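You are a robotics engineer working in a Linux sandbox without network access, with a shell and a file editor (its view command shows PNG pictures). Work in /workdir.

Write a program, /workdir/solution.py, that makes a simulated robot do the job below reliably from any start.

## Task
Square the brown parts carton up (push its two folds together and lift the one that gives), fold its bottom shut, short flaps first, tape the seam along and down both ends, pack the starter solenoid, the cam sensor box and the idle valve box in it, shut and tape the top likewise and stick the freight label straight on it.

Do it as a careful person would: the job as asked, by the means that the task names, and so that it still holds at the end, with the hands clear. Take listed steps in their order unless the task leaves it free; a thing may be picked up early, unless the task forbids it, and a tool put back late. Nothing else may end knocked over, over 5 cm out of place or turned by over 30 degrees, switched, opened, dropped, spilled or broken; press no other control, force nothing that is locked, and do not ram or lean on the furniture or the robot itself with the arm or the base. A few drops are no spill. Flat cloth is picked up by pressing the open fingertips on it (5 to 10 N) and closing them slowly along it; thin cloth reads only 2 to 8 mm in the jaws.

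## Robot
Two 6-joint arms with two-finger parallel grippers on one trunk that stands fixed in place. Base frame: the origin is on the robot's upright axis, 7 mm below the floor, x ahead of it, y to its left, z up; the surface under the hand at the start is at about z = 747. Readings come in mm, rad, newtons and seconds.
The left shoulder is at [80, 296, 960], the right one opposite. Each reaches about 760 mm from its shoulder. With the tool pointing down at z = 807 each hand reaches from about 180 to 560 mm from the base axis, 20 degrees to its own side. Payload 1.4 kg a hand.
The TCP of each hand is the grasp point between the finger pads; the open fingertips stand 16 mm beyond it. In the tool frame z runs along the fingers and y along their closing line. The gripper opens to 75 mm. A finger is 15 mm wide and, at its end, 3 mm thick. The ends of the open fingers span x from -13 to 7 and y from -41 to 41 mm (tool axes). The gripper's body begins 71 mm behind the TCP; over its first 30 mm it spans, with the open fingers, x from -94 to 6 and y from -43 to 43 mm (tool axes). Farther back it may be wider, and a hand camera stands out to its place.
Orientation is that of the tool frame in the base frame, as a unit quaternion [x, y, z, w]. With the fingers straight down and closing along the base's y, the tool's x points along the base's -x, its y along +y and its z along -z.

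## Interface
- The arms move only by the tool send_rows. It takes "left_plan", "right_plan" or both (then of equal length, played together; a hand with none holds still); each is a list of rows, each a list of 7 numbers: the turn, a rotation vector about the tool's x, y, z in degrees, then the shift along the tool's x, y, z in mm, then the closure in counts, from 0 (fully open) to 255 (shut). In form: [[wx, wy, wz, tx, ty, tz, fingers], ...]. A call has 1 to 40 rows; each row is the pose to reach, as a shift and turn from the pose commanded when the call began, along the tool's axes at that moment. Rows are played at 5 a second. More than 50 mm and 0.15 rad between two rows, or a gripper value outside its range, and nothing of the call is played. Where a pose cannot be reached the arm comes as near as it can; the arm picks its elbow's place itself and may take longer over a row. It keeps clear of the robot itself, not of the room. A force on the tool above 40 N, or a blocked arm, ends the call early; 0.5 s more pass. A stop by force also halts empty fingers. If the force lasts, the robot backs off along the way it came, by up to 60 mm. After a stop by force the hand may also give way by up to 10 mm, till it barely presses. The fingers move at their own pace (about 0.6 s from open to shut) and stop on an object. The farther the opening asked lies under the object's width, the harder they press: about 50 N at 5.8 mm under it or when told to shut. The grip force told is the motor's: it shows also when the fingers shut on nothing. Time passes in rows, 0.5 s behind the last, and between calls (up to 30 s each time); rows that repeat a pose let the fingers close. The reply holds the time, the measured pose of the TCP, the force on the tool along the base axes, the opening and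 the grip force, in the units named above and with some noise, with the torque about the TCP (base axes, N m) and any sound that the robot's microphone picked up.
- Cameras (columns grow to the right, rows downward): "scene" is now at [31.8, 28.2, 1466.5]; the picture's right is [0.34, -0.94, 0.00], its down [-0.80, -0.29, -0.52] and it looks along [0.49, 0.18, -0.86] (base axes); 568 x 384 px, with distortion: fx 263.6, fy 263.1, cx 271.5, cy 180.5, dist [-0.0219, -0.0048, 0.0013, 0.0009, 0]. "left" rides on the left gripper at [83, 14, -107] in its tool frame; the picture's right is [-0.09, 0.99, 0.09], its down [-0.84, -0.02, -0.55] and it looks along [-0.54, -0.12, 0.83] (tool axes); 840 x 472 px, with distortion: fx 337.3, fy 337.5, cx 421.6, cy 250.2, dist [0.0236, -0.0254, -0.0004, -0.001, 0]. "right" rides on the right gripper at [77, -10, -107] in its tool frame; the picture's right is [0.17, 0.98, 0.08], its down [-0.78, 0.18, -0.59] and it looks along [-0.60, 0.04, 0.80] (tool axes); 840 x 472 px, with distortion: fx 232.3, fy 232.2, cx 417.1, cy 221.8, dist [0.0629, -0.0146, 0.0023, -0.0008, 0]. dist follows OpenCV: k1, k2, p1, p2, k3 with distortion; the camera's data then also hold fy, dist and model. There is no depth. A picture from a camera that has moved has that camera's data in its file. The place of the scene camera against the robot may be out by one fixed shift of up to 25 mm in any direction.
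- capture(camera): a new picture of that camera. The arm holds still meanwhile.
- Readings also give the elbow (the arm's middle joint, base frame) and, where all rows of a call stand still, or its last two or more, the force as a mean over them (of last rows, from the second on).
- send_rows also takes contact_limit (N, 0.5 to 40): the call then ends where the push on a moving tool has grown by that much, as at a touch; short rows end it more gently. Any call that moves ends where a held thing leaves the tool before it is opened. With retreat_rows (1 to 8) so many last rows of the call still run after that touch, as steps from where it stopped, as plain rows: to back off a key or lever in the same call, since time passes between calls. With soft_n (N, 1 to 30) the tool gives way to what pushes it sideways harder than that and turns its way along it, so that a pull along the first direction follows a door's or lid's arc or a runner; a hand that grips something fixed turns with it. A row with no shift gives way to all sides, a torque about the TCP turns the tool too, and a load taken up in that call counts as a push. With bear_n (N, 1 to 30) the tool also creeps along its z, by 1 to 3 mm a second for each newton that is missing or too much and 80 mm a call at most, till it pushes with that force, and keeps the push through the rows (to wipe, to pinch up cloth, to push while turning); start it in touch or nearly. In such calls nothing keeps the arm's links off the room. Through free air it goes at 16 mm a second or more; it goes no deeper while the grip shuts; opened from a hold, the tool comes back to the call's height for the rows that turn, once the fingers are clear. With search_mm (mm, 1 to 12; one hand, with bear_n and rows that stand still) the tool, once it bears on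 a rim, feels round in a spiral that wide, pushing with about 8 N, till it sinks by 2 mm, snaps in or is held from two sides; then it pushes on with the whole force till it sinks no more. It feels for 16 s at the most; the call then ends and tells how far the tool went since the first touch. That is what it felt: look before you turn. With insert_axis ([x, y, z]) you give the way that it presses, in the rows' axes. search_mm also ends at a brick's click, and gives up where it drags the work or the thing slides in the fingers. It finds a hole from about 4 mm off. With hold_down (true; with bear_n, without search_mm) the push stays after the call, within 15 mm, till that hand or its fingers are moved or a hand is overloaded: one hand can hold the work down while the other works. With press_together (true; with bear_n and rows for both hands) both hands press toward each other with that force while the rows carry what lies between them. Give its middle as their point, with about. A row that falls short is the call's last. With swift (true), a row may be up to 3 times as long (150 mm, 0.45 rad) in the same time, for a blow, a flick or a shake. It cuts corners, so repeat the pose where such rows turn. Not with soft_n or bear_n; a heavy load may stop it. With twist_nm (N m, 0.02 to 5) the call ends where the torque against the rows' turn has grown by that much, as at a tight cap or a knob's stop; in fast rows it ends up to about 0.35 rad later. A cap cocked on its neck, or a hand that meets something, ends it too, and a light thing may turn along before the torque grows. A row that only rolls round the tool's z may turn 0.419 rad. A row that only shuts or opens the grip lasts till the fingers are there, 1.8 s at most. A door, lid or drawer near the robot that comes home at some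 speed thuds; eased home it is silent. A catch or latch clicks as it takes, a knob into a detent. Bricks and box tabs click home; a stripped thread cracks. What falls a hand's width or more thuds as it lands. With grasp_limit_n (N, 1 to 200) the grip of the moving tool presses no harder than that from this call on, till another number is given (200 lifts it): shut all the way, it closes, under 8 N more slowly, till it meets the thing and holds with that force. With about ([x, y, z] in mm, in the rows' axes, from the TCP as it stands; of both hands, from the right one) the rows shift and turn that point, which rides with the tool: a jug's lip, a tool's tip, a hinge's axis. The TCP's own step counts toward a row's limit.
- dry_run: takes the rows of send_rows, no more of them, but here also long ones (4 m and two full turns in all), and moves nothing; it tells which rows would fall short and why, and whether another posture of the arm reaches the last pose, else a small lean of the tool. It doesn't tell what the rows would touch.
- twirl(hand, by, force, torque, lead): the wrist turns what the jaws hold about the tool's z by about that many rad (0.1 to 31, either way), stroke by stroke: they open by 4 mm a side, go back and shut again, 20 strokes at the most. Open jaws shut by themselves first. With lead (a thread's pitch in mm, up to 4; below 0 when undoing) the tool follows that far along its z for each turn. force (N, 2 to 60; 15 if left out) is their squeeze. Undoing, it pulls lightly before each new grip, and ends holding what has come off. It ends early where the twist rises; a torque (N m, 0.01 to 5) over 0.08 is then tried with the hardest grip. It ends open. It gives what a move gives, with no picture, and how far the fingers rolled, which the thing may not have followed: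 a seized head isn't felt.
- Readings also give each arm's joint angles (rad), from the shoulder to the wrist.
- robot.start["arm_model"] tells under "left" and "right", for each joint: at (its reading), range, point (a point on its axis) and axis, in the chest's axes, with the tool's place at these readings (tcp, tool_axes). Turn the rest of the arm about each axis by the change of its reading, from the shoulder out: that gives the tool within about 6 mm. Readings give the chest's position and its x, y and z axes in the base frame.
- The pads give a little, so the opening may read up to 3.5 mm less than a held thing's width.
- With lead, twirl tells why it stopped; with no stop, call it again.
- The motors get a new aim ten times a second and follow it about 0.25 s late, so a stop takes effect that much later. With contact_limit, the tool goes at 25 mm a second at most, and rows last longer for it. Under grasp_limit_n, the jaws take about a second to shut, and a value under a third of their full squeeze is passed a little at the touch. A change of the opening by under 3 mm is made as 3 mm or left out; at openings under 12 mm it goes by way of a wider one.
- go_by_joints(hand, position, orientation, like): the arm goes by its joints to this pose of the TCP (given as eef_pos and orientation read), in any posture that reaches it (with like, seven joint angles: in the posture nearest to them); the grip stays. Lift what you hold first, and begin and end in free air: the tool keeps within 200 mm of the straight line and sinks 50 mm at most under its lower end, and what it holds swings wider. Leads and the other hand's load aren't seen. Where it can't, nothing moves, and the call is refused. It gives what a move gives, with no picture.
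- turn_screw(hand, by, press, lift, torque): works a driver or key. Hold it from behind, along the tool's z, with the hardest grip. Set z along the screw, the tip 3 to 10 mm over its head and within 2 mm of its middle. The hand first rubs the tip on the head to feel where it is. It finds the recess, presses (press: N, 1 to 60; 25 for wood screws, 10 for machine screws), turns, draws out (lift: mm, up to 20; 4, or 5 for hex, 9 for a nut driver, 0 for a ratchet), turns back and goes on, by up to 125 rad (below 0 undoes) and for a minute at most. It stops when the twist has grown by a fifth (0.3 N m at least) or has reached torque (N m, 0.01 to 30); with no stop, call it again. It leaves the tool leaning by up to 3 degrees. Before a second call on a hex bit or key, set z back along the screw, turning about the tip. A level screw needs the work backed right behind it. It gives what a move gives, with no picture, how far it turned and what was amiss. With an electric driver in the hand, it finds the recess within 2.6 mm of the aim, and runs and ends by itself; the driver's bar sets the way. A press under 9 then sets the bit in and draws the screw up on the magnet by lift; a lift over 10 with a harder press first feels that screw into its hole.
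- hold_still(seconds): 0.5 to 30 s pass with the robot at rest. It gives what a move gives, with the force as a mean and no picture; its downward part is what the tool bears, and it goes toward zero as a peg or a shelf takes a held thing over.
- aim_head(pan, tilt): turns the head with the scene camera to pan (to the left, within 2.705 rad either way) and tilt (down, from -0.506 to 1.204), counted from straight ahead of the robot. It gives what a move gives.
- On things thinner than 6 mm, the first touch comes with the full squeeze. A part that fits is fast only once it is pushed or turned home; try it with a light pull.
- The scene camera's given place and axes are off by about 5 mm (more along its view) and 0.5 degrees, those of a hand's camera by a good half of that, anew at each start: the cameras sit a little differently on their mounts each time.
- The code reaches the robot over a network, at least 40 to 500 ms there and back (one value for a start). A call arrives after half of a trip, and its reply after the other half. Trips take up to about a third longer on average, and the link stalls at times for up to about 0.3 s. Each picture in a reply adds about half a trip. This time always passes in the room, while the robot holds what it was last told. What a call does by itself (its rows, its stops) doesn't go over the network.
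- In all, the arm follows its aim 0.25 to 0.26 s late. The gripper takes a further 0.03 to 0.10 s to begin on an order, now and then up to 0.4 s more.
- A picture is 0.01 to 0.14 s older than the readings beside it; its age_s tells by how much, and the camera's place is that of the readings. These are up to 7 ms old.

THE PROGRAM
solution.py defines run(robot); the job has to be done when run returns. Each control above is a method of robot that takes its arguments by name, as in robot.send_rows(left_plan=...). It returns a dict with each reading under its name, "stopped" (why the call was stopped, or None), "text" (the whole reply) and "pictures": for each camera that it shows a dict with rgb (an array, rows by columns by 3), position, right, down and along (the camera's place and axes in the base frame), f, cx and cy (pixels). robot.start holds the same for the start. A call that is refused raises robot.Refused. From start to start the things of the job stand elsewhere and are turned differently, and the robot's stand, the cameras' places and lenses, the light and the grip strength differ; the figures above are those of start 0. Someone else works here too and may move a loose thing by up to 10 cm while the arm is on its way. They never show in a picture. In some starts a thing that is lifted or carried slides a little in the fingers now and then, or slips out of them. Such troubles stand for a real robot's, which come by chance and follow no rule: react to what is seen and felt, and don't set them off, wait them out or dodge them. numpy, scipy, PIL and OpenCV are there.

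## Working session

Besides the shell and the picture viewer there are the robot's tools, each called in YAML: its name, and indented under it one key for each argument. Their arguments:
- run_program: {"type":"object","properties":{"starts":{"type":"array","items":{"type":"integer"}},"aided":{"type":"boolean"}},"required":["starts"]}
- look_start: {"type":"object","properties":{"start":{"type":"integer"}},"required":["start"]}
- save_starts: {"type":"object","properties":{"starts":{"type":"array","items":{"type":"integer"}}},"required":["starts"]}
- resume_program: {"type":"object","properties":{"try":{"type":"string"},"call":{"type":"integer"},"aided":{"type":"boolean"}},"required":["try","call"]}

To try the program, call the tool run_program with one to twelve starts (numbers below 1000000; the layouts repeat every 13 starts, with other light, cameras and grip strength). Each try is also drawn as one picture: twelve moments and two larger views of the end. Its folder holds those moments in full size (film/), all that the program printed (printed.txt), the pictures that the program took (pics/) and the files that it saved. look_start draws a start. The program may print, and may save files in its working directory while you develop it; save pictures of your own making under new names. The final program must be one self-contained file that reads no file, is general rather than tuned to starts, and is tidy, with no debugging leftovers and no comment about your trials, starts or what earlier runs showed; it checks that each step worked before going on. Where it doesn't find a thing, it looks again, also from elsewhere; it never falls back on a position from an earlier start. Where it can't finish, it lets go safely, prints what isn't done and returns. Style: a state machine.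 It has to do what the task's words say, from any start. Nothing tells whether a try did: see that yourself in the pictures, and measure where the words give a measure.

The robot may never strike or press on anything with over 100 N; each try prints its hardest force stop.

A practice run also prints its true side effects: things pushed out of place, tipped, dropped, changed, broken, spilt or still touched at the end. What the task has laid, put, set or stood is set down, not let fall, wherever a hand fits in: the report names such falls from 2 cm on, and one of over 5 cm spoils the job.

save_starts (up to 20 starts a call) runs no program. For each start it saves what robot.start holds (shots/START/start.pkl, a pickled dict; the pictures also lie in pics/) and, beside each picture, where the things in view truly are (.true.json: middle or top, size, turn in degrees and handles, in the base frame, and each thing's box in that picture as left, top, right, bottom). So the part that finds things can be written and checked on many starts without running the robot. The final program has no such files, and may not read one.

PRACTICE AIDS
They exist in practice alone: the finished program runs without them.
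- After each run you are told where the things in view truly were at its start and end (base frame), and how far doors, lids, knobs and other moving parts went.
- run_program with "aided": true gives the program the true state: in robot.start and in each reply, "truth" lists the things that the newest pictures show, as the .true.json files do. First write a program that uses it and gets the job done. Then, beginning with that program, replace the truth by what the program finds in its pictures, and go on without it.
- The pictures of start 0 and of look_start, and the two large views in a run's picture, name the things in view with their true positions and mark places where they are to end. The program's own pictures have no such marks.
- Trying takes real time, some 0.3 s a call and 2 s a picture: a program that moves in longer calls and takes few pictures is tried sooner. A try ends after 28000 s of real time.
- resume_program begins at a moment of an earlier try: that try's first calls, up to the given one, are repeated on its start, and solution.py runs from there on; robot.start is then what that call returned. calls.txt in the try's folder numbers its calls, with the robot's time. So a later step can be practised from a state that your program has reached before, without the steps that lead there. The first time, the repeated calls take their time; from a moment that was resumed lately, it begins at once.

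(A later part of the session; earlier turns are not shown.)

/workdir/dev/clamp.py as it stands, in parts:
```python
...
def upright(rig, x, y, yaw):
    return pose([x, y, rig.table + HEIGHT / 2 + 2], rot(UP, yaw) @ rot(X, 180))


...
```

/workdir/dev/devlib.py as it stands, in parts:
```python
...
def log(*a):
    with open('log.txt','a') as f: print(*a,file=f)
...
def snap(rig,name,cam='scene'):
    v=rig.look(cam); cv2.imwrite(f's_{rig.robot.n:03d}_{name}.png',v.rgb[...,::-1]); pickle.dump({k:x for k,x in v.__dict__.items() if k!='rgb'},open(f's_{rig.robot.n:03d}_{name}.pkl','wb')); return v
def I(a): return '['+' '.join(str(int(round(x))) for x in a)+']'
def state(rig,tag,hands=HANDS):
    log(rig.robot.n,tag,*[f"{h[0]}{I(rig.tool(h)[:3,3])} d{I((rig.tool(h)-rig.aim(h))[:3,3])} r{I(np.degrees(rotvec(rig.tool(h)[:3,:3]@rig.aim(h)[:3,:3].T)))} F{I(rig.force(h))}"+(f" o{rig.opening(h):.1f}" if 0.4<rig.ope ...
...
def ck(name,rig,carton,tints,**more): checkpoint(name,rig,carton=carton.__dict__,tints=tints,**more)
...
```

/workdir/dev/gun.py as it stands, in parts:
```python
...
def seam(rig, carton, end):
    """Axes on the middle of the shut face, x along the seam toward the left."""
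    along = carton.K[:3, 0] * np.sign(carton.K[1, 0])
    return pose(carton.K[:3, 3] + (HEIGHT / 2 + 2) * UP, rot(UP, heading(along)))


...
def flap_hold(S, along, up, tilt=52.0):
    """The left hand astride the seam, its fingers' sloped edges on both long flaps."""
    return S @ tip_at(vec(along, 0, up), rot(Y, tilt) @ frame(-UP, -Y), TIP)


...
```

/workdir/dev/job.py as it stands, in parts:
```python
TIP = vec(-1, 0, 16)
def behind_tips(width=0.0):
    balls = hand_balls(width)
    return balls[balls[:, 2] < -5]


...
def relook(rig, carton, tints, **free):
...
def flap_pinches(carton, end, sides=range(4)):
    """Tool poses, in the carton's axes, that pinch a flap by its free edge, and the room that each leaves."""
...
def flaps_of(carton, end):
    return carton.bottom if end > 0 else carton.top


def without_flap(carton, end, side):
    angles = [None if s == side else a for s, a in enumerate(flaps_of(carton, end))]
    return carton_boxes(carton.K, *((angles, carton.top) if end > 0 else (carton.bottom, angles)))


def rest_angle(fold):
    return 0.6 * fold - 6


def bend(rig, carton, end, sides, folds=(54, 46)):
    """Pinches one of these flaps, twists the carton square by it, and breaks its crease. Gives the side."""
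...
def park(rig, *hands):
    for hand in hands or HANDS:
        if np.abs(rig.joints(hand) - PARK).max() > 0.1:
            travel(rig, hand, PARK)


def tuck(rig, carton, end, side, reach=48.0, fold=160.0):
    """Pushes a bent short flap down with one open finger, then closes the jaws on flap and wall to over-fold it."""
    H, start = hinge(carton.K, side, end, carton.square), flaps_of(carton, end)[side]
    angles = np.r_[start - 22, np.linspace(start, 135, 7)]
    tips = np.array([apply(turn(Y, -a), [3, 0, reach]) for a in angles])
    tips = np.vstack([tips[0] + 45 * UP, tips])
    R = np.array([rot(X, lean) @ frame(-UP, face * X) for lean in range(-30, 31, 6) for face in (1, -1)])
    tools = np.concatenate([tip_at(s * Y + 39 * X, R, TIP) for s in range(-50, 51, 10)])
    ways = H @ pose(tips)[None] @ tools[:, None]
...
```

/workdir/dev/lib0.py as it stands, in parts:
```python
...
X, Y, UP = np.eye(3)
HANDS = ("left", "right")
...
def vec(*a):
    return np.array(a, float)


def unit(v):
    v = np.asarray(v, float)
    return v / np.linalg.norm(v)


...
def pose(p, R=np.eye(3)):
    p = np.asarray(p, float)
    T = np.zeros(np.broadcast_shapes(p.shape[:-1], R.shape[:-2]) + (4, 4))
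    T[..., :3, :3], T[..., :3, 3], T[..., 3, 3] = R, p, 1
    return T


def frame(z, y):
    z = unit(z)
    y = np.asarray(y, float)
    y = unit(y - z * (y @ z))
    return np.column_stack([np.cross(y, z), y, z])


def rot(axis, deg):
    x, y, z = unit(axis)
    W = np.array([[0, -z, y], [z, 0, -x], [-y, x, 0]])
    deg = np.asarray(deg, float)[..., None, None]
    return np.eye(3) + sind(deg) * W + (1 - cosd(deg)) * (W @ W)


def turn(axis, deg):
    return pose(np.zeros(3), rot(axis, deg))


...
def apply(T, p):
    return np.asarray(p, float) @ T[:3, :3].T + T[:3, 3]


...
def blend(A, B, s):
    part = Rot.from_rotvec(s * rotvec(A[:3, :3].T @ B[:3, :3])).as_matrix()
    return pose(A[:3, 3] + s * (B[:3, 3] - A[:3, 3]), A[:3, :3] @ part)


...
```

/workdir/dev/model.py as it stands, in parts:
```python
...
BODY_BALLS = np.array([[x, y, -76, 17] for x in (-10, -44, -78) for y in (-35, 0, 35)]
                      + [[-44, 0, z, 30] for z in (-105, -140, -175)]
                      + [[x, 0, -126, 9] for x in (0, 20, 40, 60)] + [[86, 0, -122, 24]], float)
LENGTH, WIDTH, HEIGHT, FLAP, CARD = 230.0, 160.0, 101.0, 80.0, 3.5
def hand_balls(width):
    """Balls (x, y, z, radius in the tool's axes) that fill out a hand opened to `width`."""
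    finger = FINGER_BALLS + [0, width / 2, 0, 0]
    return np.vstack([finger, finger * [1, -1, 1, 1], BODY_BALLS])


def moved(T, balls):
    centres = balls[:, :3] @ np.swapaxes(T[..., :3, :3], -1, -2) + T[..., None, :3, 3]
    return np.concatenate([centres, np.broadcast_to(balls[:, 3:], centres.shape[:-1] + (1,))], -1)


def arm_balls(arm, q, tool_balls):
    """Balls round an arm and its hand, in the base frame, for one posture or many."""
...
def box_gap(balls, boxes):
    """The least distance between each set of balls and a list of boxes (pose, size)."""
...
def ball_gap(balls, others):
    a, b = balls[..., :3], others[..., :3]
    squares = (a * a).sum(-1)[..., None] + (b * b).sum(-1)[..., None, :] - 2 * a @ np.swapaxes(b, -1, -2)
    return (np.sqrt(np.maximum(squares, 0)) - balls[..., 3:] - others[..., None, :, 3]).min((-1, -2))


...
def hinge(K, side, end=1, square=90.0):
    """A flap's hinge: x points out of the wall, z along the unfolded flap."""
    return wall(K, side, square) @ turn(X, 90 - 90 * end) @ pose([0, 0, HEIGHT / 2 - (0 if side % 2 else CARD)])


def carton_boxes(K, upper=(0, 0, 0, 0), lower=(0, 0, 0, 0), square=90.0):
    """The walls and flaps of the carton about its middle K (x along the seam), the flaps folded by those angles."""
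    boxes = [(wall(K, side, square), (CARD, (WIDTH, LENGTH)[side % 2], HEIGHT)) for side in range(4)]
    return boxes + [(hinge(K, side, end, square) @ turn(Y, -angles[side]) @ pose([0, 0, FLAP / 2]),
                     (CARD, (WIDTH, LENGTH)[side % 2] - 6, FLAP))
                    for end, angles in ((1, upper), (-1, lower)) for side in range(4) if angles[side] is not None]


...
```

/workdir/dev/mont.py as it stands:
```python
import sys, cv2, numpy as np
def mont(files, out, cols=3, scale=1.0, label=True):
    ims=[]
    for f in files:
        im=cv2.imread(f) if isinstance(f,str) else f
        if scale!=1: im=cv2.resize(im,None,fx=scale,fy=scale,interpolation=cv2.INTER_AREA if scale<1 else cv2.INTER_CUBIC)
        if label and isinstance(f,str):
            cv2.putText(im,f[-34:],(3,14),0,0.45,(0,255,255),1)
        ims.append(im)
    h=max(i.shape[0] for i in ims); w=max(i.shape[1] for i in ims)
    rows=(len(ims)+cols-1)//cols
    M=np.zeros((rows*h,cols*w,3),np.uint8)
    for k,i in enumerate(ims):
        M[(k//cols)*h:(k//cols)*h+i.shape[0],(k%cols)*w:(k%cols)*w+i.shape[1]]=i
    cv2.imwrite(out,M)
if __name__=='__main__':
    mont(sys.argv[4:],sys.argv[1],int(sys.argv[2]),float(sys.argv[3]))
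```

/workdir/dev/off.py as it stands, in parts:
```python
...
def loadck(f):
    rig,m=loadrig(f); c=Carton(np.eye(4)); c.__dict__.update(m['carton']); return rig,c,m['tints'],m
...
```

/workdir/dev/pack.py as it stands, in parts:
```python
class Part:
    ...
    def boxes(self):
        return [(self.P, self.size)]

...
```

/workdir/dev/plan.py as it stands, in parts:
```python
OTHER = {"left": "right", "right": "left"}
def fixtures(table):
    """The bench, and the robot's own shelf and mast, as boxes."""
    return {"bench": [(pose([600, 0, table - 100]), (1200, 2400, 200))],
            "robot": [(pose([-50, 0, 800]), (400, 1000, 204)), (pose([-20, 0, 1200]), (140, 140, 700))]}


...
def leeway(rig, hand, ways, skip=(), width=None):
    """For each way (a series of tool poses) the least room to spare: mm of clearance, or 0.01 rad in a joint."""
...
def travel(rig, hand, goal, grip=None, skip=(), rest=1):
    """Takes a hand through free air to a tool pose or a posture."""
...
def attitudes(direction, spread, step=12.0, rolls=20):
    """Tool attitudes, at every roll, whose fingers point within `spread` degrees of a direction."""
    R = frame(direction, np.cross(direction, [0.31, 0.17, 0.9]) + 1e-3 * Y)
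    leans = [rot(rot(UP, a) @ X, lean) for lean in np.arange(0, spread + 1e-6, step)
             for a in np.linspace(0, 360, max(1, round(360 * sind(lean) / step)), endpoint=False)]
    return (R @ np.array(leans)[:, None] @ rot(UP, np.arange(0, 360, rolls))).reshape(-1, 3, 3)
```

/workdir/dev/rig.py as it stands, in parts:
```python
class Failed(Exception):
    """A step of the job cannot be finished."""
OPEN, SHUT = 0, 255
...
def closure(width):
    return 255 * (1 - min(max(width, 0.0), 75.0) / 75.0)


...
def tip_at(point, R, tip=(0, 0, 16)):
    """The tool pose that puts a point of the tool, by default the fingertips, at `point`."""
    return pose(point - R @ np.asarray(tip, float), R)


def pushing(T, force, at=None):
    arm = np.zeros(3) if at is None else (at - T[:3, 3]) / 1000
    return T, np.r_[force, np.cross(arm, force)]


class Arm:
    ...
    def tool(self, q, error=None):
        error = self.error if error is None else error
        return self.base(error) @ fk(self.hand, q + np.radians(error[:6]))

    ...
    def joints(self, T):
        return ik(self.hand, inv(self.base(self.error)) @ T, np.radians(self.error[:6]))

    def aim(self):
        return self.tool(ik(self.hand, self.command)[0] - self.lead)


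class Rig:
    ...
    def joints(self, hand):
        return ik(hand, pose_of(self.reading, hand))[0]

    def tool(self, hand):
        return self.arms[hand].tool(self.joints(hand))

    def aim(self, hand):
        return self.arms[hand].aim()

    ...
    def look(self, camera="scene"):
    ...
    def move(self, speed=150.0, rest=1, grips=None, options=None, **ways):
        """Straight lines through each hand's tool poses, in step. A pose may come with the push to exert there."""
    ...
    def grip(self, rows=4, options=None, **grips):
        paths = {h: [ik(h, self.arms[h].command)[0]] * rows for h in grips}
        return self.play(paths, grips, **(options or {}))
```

```bash
cd /workdir; python3 - <<'EOF'
s=open('dev/job.py').read()
a=s.index('def tuck(')
s=s[:a]+'''def tuck(rig, carton, end, side, reach=48.0):
    """Pushes a bent short flap down with one open finger; in the empty carton the jaws then over-fold it, so it stays."""
    H, start = hinge(carton.K, side, end, carton.square), flaps_of(carton, end)[side]
    angles = np.r_[start - 22, np.linspace(start, 135 if end > 0 else 114, 7)]
    tips = np.array([apply(turn(Y, -a), [3, 0, reach]) for a in angles])
    tips = np.vstack([tips[0] + 45 * UP, tips])
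    R = np.array([rot(X, lean) @ frame(-UP, face * X) for lean in range(-30, 31, 6) for face in (1, -1)])
    tools = np.concatenate([tip_at(s * Y + 39 * X, R, TIP) for s in range(-50, 51, 10)])
    ways = H @ pose(tips)[None] @ tools[:, None]
    own = box_gap(moved(ways, hand_balls(75)), without_flap(carton, end, side)).min(1)
    spare = {h: np.minimum(leeway(rig, h, ways, ("carton", "arm"), 75), 3 * own) for h in HANDS}
    hand = max(HANDS, key=lambda h: spare[h].max())
    if spare[hand].max() <= 0:
        raise Failed("a short flap is out of reach")
    way = ways[np.argmax(spare[hand])]
    log('tuck', hand, side, round(spare[hand].max()), way[0][:3, 2])
    park(rig, OTHER[hand])
    travel(rig, hand, way[0], OPEN, rest=0)
    keys = [pushing(T, -np.interp(a - start, (0, 30), (0, 5)) * UP, apply(H, tip)) for T, a, tip in zip(way[1:], angles, tips[1:])]
    rig.move(speed=70, rest=2, **{hand: keys}); rig.look(hand); state(rig, 'push', [hand])
    for width in (55, 38, 24) if end > 0 else ():
        depth = math.sqrt(reach ** 2 - min(width - 7, 34) ** 2)
        T = pose(H[:3, :3] @ (vec(3 - width / 2, 0, -depth) - tips[-1] - 39 * X)) @ way[-1]
        rig.move(speed=60, rest=2, grips={hand: closure(width)}, **{hand: pushing(T, -3 * UP)})
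    rig.robot.hold_still(seconds=HOLD.pop())
    rig.move(speed=70, grips={hand: closure(50 if end > 0 else 75)}, **{hand: [way[-1], way[-3], pose(70 * UP) @ way[-3]]}); rig.look(hand); state(rig, 'off', [hand])
    flaps_of(carton, end)[side] = rest_angle(157 if end > 0 else 114)
    rig.room["carton"] = carton.boxes()
    park(rig, hand)
'''
open('dev/job.py','w').write(s)
EOF
cat > dev/top.py <<'EOF'
def tow(rig, carton, goal, weight=10.0):
    """Slides the packed, open carton over the bench by a long flap."""
    G, room = flap_pinches(carton, -1, (1, 3))
    Ks, back = np.array([blend(carton.K, goal, s) for s in np.linspace(0, 1, 5)]), pose(-45 * UP)
    ways = np.concatenate([(Ks[0] @ G @ back)[:, None], Ks[None] @ G[:, None], (goal @ G @ back)[:, None]], 1)
    spare = {h: np.minimum(np.minimum(leeway(rig, h, ways, ("carton", "arm"), 40), 3 * room), 25) - 0.1 * np.abs(G[:, 0, 3])
             for h in HANDS}
    hand = max(HANDS, key=lambda h: spare[h].max())
    if spare[hand].max() <= 0:
        raise Failed("no long flap of the carton is within reach")
    way = ways[np.argmax(spare[hand])]; log('tow', hand, round(spare[hand].max()), I(G[np.argmax(spare[hand]), :3, 3]))
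    travel(rig, hand, way[0], closure(40))
    rig.move(speed=80, **{hand: way[1]})
    rig.grip(**{hand: SHUT})
    pull = 0.25 * weight * unit(goal[:3, 3] - carton.K[:3, 3])
    rig.move(speed=80, rest=2, **{hand: [pushing(T, pull, K[:3, 3]) for T, K in zip(way[1:], Ks)]}); rig.look(); state(rig, 'towed', [hand])
    rig.move(speed=80, **{hand: rig.tool(hand)})
    rig.grip(**{hand: closure(40)})
    rig.move(**{hand: rig.aim(hand) @ back})
    carton.K = goal
    rig.room["carton"] = carton.boxes()
    park(rig, hand)


def latch(rig, carton):
    """The left hand holds both short top flaps down while the right folds the near long flap over them."""
    S = seam(rig, carton, -1)
    side = 1 if carton.K[:3, 1] @ S[:3, 1] > 0 else 3
    H, beside = hinge(carton.K, side, -1), S @ pose(-22 * Y)
    holds = [flap_hold(beside, -64, up, 48) for up in (100, 40, -9)]
    angles = np.r_[-16, np.linspace(0, 88, 9)]
    tips = np.array([apply(H @ turn(Y, -a), [2, 0, FLAP - 16]) for a in angles]) - 60 * S[:3, 0]
    left, right = rig.arms["left"], rig.arms["right"]
    R = attitudes(-UP - S[:3, 1], 48, 8, 20)
    ways = pose(tips)[None] @ tip_at(np.zeros(3), R, TIP)[:, None]
    spare = np.minimum(leeway(rig, "right", ways[:, ::3], ("carton", "arm"), 0.0), 25)
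    ways, spare = ways[spare > 0], spare[spare > 0]
    for k in (1, 5, 9):
        top = np.where(np.arange(4) == side, angles[k], (90, 0, 90, 0))
        spare = np.minimum(spare, 4 * box_gap(moved(ways[:, k], behind_tips()), carton_boxes(carton.K, (None,) * 4, top)) + 12)
    holding = arm_balls(left, left.joints(np.array(holds))[0], hand_balls(0)).reshape(-1, 4)
    spare = np.minimum(spare, ball_gap(arm_balls(right, right.joints(ways[:, 5])[0], BODY_BALLS), holding) - 20)
    log('latch', leeway(rig, 'left', np.array(holds)[:, None], ('carton', 'arm'), 0), spare.max(), ways[np.argmax(spare), 0, :3, 2] @ S[:3, :3])
    way = ways[np.argmax(spare)]
    keys = [pushing(T, -5.5 * min(1, a / 20) * (H @ turn(Y, -min(1.4 * a, 90)))[:3, 0], tip) for T, a, tip in zip(way[1:], angles[1:], tips[1:])]
    travel(rig, "right", way[0], SHUT, rest=0)
    travel(rig, "left", holds[0], SHUT, rest=0)

    def rep(tag):
        snap(rig, 'l'); state(rig, tag)
    rig.move(speed=70, rest=2, left=[holds[1], pushing(holds[2], -4 * UP, S[:3, 3])]); rep('held')
    rig.move(speed=60, rest=2, right=keys[:5], left=[pushing(holds[2], -4 * UP - 0.4 * k[1][:3] * [1, 1, 0], S[:3, 3]) for k in keys[:5]]); rep('half')
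    rig.move(speed=90, left=holds[::-1]); rep('left')
    park(rig, "left")
    rig.move(speed=60, rest=2, right=keys[5:]); rep('full')
    rig.move(speed=90, right=list(way[-2:1:-1]))
    carton.top[:] = np.where(np.arange(4) == side, rest_angle(88), (86, 0, 86, 0))
    rig.room["carton"] = carton.boxes()
    park(rig)
    return side
EOF
cat > dev/e38.py <<'EOF'
HOLD=[12,1]
def main(robot):
    rig,c,tints,m=back(robot); keep={k:m[k] for k in 'ABG'}
    tow(rig,c,upright(rig,490,-100,-40)); relook(rig,c,tints)
    for s in (0,2):
        bend(rig,c,-1,[s]); tuck(rig,c,-1,s); relook(rig,c,tints)
    ck('topshort',rig,c,tints,**keep)
    s=latch(rig,c); relook(rig,c,tints,top=(0,5,0,5))
    bend(rig,c,-1,[4-s],(78,70,62)); relook(rig,c,tints,top=(0,5,0,5)); ck('toplong',rig,c,tints,**keep)
EOF
./b dev/e38.py runs/066_start8/ck_packed.pkl >/dev/null; grep -v seen /tmp/fake/log.txt
```

```text
tow left 25 [0 -82 -116]
bend right 0 54 28 [ 0.3  0.4 -0.9]
tuck right 0 8 [ 0.3  0.4 -0.9]
bend right 2 54 32 [ 0.3  0.4 -0.9]
tuck right 2 54 [ 0.2  0.2 -1. ]
checkpoint topshort 347
latch [ 3.  21.  30.6] 25.0 [ 0.  -0.7 -0.7]
bend left 3 62 18 [ 0.8 -0.6 -0.2]
checkpoint toplong 372
```

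resume_program:
  try: "066_start8"
  call: 301
  aided: true

```text
start 8: the program ran to its end; ended at 720 s after 20 calls; force stops 0; side effects: none; picture: runs/067_start8/film.png
truly, at the start (base frame, mm): brown parts carton middle [378.0, -123.0, 734.0], turned -96.0 degrees; starter solenoid middle [320.0, 281.0, 756.0], turned 68.0 degrees; brown parts carton inside top [334.0, -118.0, 816.0], turned -96.0 degrees; cam sensor box middle [309.0, 148.0, 752.0], turned 46.0 degrees; idle valve box middle [412.0, 137.0, 757.0], turned 110.0 degrees; freight label middle [549.0, 137.0, 808.0], turned -69.0 degrees; brown parts carton left wall middle [382.0, -88.0, 741.0], turned to 2.0 degrees (shut 90.0, open 0.0); brown parts carton front bottom flap middle [287.0, -113.0, 734.0], turned to 0.0 degrees (shut 90.0, open 0.0); brown parts carton left bottom flap middle [295.0, -79.0, 741.0], turned to 0.0 degrees (shut 90.0, open 0.0); brown parts carton back wall middle [362.0, -282.0, 744.0], turned to 178.0 degrees (shut 90.0, open 0.0); brown parts carton front top flap middle [469.0, -132.0, 734.0], turned to 0.0 degrees (shut 90.0, open 0.0); brown parts carton left top flap middle [469.0, -97.0, 741.0], turned to 0.0 degrees (shut 90.0, open 0.0); brown parts carton back bottom flap middle [271.0, -272.0, 744.0], turned to 0.0 degrees (shut 90.0, open 0.0); brown parts carton back top flap middle [453.0, -291.0, 744.0], turned to 0.0 degrees (shut 90.0, open 0.0); label feeder middle [574.0, 146.0, 770.0], turned -69.0 degrees; red tape gun middle [470.0, -464.0, 761.0], turned -20.0 degrees
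truly, at the end (base frame, mm): brown parts carton middle [531.0, -35.0, 785.0], turned -38.0 degrees; starter solenoid middle [483.0, -146.0, 762.0], turned -37.0 degrees; brown parts carton inside top [481.0, -99.0, 740.0], turned -38.0 degrees; cam sensor box middle [538.0, -100.0, 759.0], turned -40.0 degrees; idle valve box middle [423.0, -56.0, 764.0], turned 140.0 degrees; freight label middle [549.0, 137.0, 808.0], turned -69.0 degrees; red tape gun middle [438.0, -470.0, 761.0], turned 46.0 degrees
truly, parts that move: brown parts carton left wall turns from 90 (shut) to 0 (open) degrees: 2 at the start, 2 to 89.9 on the way, 89.8 at the end; brown parts carton front bottom flap turns from 90 (shut) to 0 (open) degrees: 0 at the start, 0 to 90.2 on the way, 90.1 at the end; brown parts carton left bottom flap turns from 90 (shut) to 0 (open) degrees: 0 at the start, 0 to 90 on the way, 89.8 at the end; brown parts carton back wall turns from 90 (shut) to 0 (open) degrees: 178 at the start, 90.1 to 178 on the way, 90.2 at the end; brown parts carton front top flap turns from 90 (shut) to 0 (open) degrees: 0 at the start, 0 to 1.7 on the way, 1.5 at the end; brown parts carton left top flap turns from 90 (shut) to 0 (open) degrees: 0 at the start, -1.9 to 1.1 on the way, -1.4 at the end; brown parts carton back bottom flap turns from 90 (shut) to 0 (open) degrees: 0 at the start, 0 to 90.2 on the way, 90.1 at the end; brown parts carton back top flap turns from 90 (shut) to 0 (open) degrees: 0 at the start, 0 to 1 on the way, 0.7 at the end
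```

```bash
cd /workdir; ./last 4 0.55 | sed 's/W=[0-9.]* //; s/[bflr]b=[0-9]* //g; s/90 .90 90 90 90.//' | grep -v pinched; d=$(ls -d runs/* | tail -1); ./crop 180 60 460 280 1.3 4 $d/s_*_l.png
```

```text
/workdir/runs/067_start8
tow left 25 [0 -82 -116]
306 towed l[550 -35 908] d[7 2 4] r[1 -2 1] F[-6 4 -2] o2.6 ft=2 |[537 -36 785] y-40 t90
seen [499 -99 787] -38 moved [9 1 0]  [0 0 0 0] 0.76  |[537 -35 785] y-40 t90
bend right 0 54 27 [ 0.3  0.4 -0.9]
316 bent r[537 -146 876] d[-1 0 2] r[0 0 -1] F[-2 1 4] o2.6 rt=53 |[531 -35 785] y-38 t90
tuck:raise Failed("a short flap is out of reach") < main:bend(rig,c,-1,[s]); tuck(rig,c,-1,s); relook(rig,c,tints) Failed('a short flap is out of reach')[ WARN:0@0.008] global loadsave.cpp:275 findDecoder imread_('runs/067_start8/s_*_l.png'): can't open/read file: check file path/integrity
Traceback (most recent call last):
  File "/workdir/./crop", line 5, in <module>
    im=[cv2.resize(cv2.imread(f)[y0:y1,x0:x1],None,fx=s,fy=s,interpolation=cv2.INTER_CUBIC) for f in sys.argv[7:]]
                   ~~~~~~~~~~~~~^^^^^^^^^^^^^
TypeError: 'NoneType' object is not subscriptable
```

View /tmp/m.jpg

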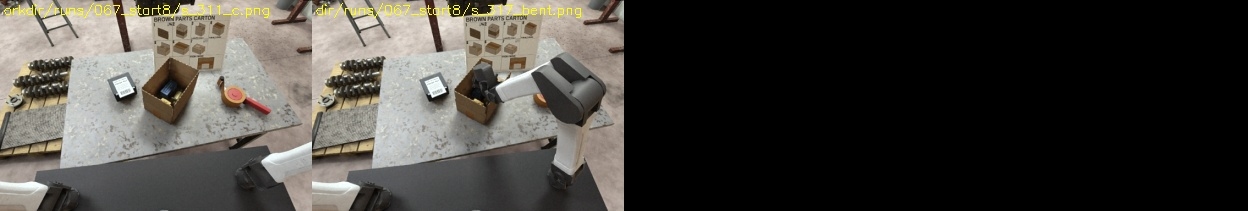

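```bash
cd /workdir; python3 - <<'EOF'
s=open('dev/top.py').read()
a=s.index('def latch(')
s=s[:a]+'''def flap_pushes(rig, carton, hand, side, angles, aside, reach, direction):
    """Ways on which the shut fingertips push a top flap through those angles, and the room that each leaves."""
    tips = [apply(hinge(carton.K, side, -1) @ turn(Y, -a), [2, 0, reach]) + aside for a in angles]
    ways = pose(tips)[None] @ tip_at(np.zeros(3), attitudes(direction, 48, 8, 20), TIP)[:, None]
    spare = np.minimum(leeway(rig, hand, ways[:, ::3], ("carton", "arm"), 0.0), 25)
    ways, spare = ways[spare > 0], spare[spare > 0]
    for k, angle in enumerate(angles):
        top = np.where(np.arange(4) == side, max(angle, carton.top[side]), carton.top)
        spare = np.minimum(spare, 3 * box_gap(moved(ways[:, k], behind_tips()), carton_boxes(carton.K, (None,) * 4, top)) + 6)
    return ways, spare + ways[:, 0, :3, 2] @ unit(direction)


def push_down(rig, carton, side, fold=114.0):
    """Pushes a bent short top flap down as far as the packed parts allow."""
    start = carton.top[side]
    angles = np.r_[start - 24, np.linspace(start, fold, 6)]
    found = {h: flap_pushes(rig, carton, h, side, angles, 0, 56, -UP - 0.3 * hinge(carton.K, side, -1)[:3, 0]) for h in HANDS}
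    hand = max(HANDS, key=lambda h: found[h][1].max(initial=0))
    ways, spare = found[hand]
    if spare.max(initial=0) <= 0:
        raise Failed("a short flap is out of reach")
    way = ways[np.argmax(spare)]; log('push_down', hand, round(spare.max()), way[0, :3, 2])
    travel(rig, hand, pose(40 * UP) @ way[0], SHUT, rest=0)
    rig.move(speed=70, rest=2, **{hand: [pushing(T, -np.interp(a - start, (0, 30), (0, 4)) * UP) for T, a in zip(way, angles)]}); rig.look(hand); state(rig, 'push', [hand])
    rig.robot.hold_still(seconds=HOLD.pop())
    rig.move(speed=90, **{hand: [way[-1], way[-3], pose(60 * UP) @ way[-3]]})
    carton.top[side] = rest_angle(fold)
    rig.room["carton"] = carton.boxes()
    park(rig, hand)


'''+s[a:]
s=s.replace("for up in (100, 40, -9)]","for up in (80, 40, -9)]")
open('dev/top.py','w').write(s)
s=open('dev/e38.py').read().replace("tuck(rig,c,-1,s)","relook(rig,c,tints); push_down(rig,c,s)"); open('dev/e38.py','w').write(s)
EOF
./b dev/e38.py runs/066_start8/ck_packed.pkl >/dev/null; grep -v seen /tmp/fake/log.txt | grep -E "push_down|Fail|Err"
```

```text
push_down right 16 [ 0.3  0.4 -0.9]
push_down left 26 [ 0.4 -0.3 -0.8]
```

resume_program:
  try: "066_start8"
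  call: 301
  aided: true

```text
start 8: the program ran to its end; ended at 859 s after 71 calls; force stops 0; side effects: none; picture: runs/068_start8/film.png
truly, at the start (base frame, mm): brown parts carton middle [378.0, -123.0, 734.0], turned -96.0 degrees; starter solenoid middle [320.0, 281.0, 756.0], turned 68.0 degrees; brown parts carton inside top [334.0, -118.0, 816.0], turned -96.0 degrees; cam sensor box middle [309.0, 148.0, 752.0], turned 46.0 degrees; idle valve box middle [412.0, 137.0, 757.0], turned 110.0 degrees; freight label middle [549.0, 137.0, 808.0], turned -69.0 degrees; brown parts carton left wall middle [382.0, -88.0, 741.0], turned to 2.0 degrees (shut 90.0, open 0.0); brown parts carton front bottom flap middle [287.0, -113.0, 734.0], turned to 0.0 degrees (shut 90.0, open 0.0); brown parts carton left bottom flap middle [295.0, -79.0, 741.0], turned to 0.0 degrees (shut 90.0, open 0.0); brown parts carton back wall middle [362.0, -282.0, 744.0], turned to 178.0 degrees (shut 90.0, open 0.0); brown parts carton front top flap middle [469.0, -132.0, 734.0], turned to 0.0 degrees (shut 90.0, open 0.0); brown parts carton left top flap middle [469.0, -97.0, 741.0], turned to 0.0 degrees (shut 90.0, open 0.0); brown parts carton back bottom flap middle [271.0, -272.0, 744.0], turned to 0.0 degrees (shut 90.0, open 0.0); brown parts carton back top flap middle [453.0, -291.0, 744.0], turned to 0.0 degrees (shut 90.0, open 0.0); label feeder middle [574.0, 146.0, 770.0], turned -69.0 degrees; red tape gun middle [470.0, -464.0, 761.0], turned -20.0 degrees
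truly, at the end (base frame, mm): brown parts carton middle [530.0, -96.0, 785.0], turned -44.0 degrees; starter solenoid middle [495.0, -192.0, 762.0], turned -37.0 degrees; brown parts carton inside top [474.0, -155.0, 740.0], turned -44.0 degrees; cam sensor box middle [536.0, -160.0, 759.0], turned -46.0 degrees; freight label middle [549.0, 137.0, 808.0], turned -69.0 degrees; red tape gun middle [438.0, -470.0, 761.0], turned 46.0 degrees
truly, parts that move: brown parts carton left wall turns from 90 (shut) to 0 (open) degrees: 2 at the start, 2 to 89.9 on the way, 89.7 at the end; brown parts carton front bottom flap turns from 90 (shut) to 0 (open) degrees: 0 at the start, 0 to 90.2 on the way, 90 at the end; brown parts carton left bottom flap turns from 90 (shut) to 0 (open) degrees: 0 at the start, 0 to 89.9 on the way, 89.8 at the end; brown parts carton back wall turns from 90 (shut) to 0 (open) degrees: 178 at the start, 90.1 to 178 on the way, 90.3 at the end; brown parts carton front top flap turns from 90 (shut) to 0 (open) degrees: 0 at the start, -1.2 to 6.6 on the way, 5.9 at the end; brown parts carton left top flap turns from 90 (shut) to 0 (open) degrees: 0 at the start, -1.4 to 113.6 on the way, 68.2 at the end; brown parts carton back bottom flap turns from 90 (shut) to 0 (open) degrees: 0 at the start, 0 to 90.2 on the way, 90 at the end; brown parts carton back top flap turns from 90 (shut) to 0 (open) degrees: 0 at the start, 0 to 6.7 on the way, 1.3 at the end
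```

```bash
cd /workdir; ./last 4 0.55 | sed 's/W=[0-9.]* //; s/[bflr]b=[0-9]* //g; s/90 .90 90 90 90.//; s/ t90//' | grep -v pinched | tail -n +6; d=$(ls -d runs/* | tail -1); ./crop 180 60 460 280 1.3 4 $d/s_*_l.png
```

```text
316 bent r[537 -149 875] d[-1 -1 2] r[0 0 -1] F[0 2 4] o2.6 rt=54 |[532 -37 785] y-39
seen [495 -103 787] -37 moved [-4 -2 0] 88 [90 90 90 90] [26 0 0 0] 0.77  |[532 -37 785] y-39
push_down right 12 [ 0.3  0.4 -0.9]
325 push r[549 -152 835] d[7 -5 8] r[-1 -2 -1] F[1 -1 5] rt=114 |[532 -37 785] y-39
seen [494 -102 787] -36 moved [-1 0 0] 88 [90 90 90 90] [62 0 0 0] 0.74  |[532 -37 785] y-39
bend right 2 54 24 [ 0.3  0.4 -0.9]
334 bent r[432 -86 875] d[0 0 2] r[0 0 0] F[-3 -1 3] o2.6 lt=53 rt=64 |[534 -32 785] y-36
seen [499 -100 787] -34 moved [5 3 0] 88 [90 90 90 90] [62 0 26 0] 0.8  |[534 -32 785] y-36
push_down left 26 [ 0.5 -0.1 -0.9]
343 push l[441 -70 830] d[3 -7 4] r[-1 -1 0] F[1 -1 3] lt=114 rt=64 |[534 -32 785] y-36
seen [498 -100 787] -34 moved [-1 0 0] 88 [90 90 90 90] [62 0 62 0] 0.8  |[534 -32 785] y-36
checkpoint topshort 347
latch [ 6.  17.2 26.8] 25.0 [-0.  -0.7 -0.7]
351 held l[554 -110 842] d[1 0 1] r[0 -1 0] F[-1 1 4] r[485 -226 912] d[0 0 2] r[0 0 0] F[0 0 0] lt=77 rt=104 |[534 -32 785] y-36
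353 half l[556 -105 839] d[3 5 -1] r[1 0 1] F[-1 2 3] r[509 -187 873] d[-10 -13 -24] r[-4 4 -2] F[-4 -5 2] bt=7 lt=80 rt=106 |[536 -11 785] y-28
355 left l[552 -110 933] d[-1 0 4] r[0 -1 0] F[-1 0 0] r[511 -183 874] d[-9 -9 -23] r[-4 3 -1] F[-1 -2 1] bt=3 lt=68 rt=64 |[536  -5 785] y-26
358 full l[162 610 1003] d[2 1 -1] r[0 -1 0] F[0 0 0] r[524 -167 846] d[-6 -10 -7] r[-2 2 -1] F[-3 -3 6] lt=68 rt=64 |[532  15 785] y-18
seen [524 -85 787] -42 moved [27 15 0] 88 [90 90 90 90] [86 48 86 17] 0.37  |[532  15 785] y-18
bend right 3 70 20 [ 0.6 -0.3 -0.7]
366 bent r[467 16 903] d[3 22 42] r[-2 -4 3] F[0 6 17] o30.2 ft=7 lt=68 rt=65 |[515  -3 785] y-31
seen [495 -109 787] -8 moved [-30 -24 0] 88 [90 90 90 90] [86 53 86 31] 0.24  |[530 -96 785] y-44
checkpoint toplong 372
```

View /tmp/m.jpg

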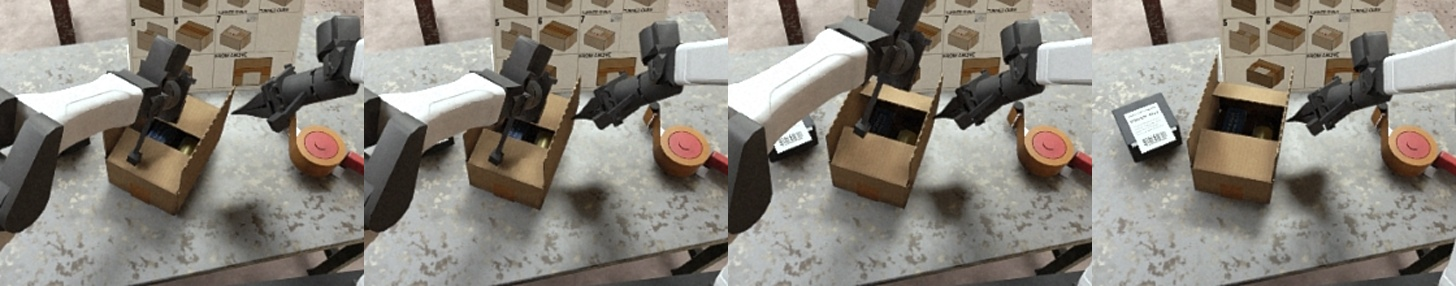

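```bash
cd /workdir; cat > /tmp/t1.py <<'EOF'
exec(open('/workdir/dev/off.py').read())
os.chdir('/tmp'); log=print
rig,c,tints,m=loadck('/workdir/runs/068_start8/ck_topshort.pkl'); rig.room=fixtures(rig.table); c.top[:]=(100,0,100,0)
for h in HANDS: rig.arms[h].error[:]=0
def plan(c):
  S=seam(rig,c,-1); out=[]
  for side in (1,3):
    H=hinge(c.K,side,-1); F=H@pose([-82,0,0])
    pr=[(e,yw,ln,v) for e in (90,-90) for yw in (-24,-12,0,12,24) for ln in range(-30,31,10) for v in (-10,-22,-34)]
    T=np.array([F@tip_at(vec(v,0,-12),rot(UP,e+yw)@rot(X,ln)@rot(Y,47)@frame(-UP,Y),(-53,0,-27)) for e,yw,ln,v in pr])
    top=[None,0,None,0]; top[side]=35
    own=np.minimum(box_gap(moved(T,hand_balls(0)),carton_boxes(c.K,(None,)*4,top)),box_gap(moved(pose(50*UP)@T,hand_balls(0)),carton_boxes(c.K,(None,)*4,top)))
    pp=[(f,s,l) for f in (1,-1) for s in np.linspace(-96,96,7) for l in range(-90,91,10)]
    places=np.array([pose([0,s,FLAP-12],rot(X,l)@frame(-UP,f*X)) for f,s,l in pp])
    ways=np.array([H@turn(Y,-a) for a in (0,18,35,50,62)])[None]@places[:,None]
    own2=np.minimum(box_gap(moved(ways,hand_balls(14)),without_flap(c,-1,side)).min(1),box_gap(moved(ways[:,0],hand_balls(40)),c.boxes()))
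    for h in HANDS:
        o=OTHER[h]; W=np.stack([T,pose(60*UP)@T],1)
        a=np.minimum(leeway(rig,h,W,('carton','arm'),0),3*own+6); b=np.minimum(leeway(rig,o,ways,('carton','arm'),14),3*own2)
        ia=np.argsort(-a)[:15]; ib=np.flatnonzero(b>3)
        if not len(ib): continue
        A=arm_balls(rig.arms[h],rig.arms[h].joints(W[ia])[0],hand_balls(0)).reshape(len(ia),-1,4); B=arm_balls(rig.arms[o],rig.arms[o].joints(ways[ib,2])[0],hand_balls(3))
        s=np.minimum(np.minimum(a[ia,None],b[ib]),ball_gap(A[:,None],B[None])-15); i,j=np.unravel_index(s.argmax(),s.shape)
        out.append((round(s.max()),h,side,round(a.max()),pr[ia[i]],I(pp[ib[j]])))
  return sorted(out)[::-1][:2]
for p in ((490,-100,-40),(440,-110,-40),(440,-110,-60),(440,-90,-90),(350,-110,0),(420,-100,0),(420,-100,-20)):
    c.K=upright(rig,*p); print(p,plan(c))
EOF
python3 /tmp/t1.py
```

```text
(490, -100, -40) [(5, 'right', 3, 24, (-90, -24, 0, -10), '[1 96 -80]'), (-11, 'right', 1, 17, (-90, -12, 0, -10), '[-1 -96 80]')]
(440, -110, -40) [(-50, 'left', 3, -31, (90, 12, 30, -10), '[-1 96 -50]')]
(440, -110, -60) [(9, 'right', 1, 25, (90, -12, 10, -34), '[-1 -96 80]')]
(440, -90, -90) [(24, 'right', 3, 24, (-90, 12, -10, -34), '[1 96 -80]'), (15, 'right', 1, 17, (90, 12, -10, -10), '[-1 -96 80]')]
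(350, -110, 0) []
(420, -100, 0) [(-29, 'right', 1, -5, (90, -24, 10, -34), '[1 -96 20]')]
(420, -100, -20) [(-56, 'left', 3, -8, (90, 12, 30, -10), '[-1 96 -30]')]
```

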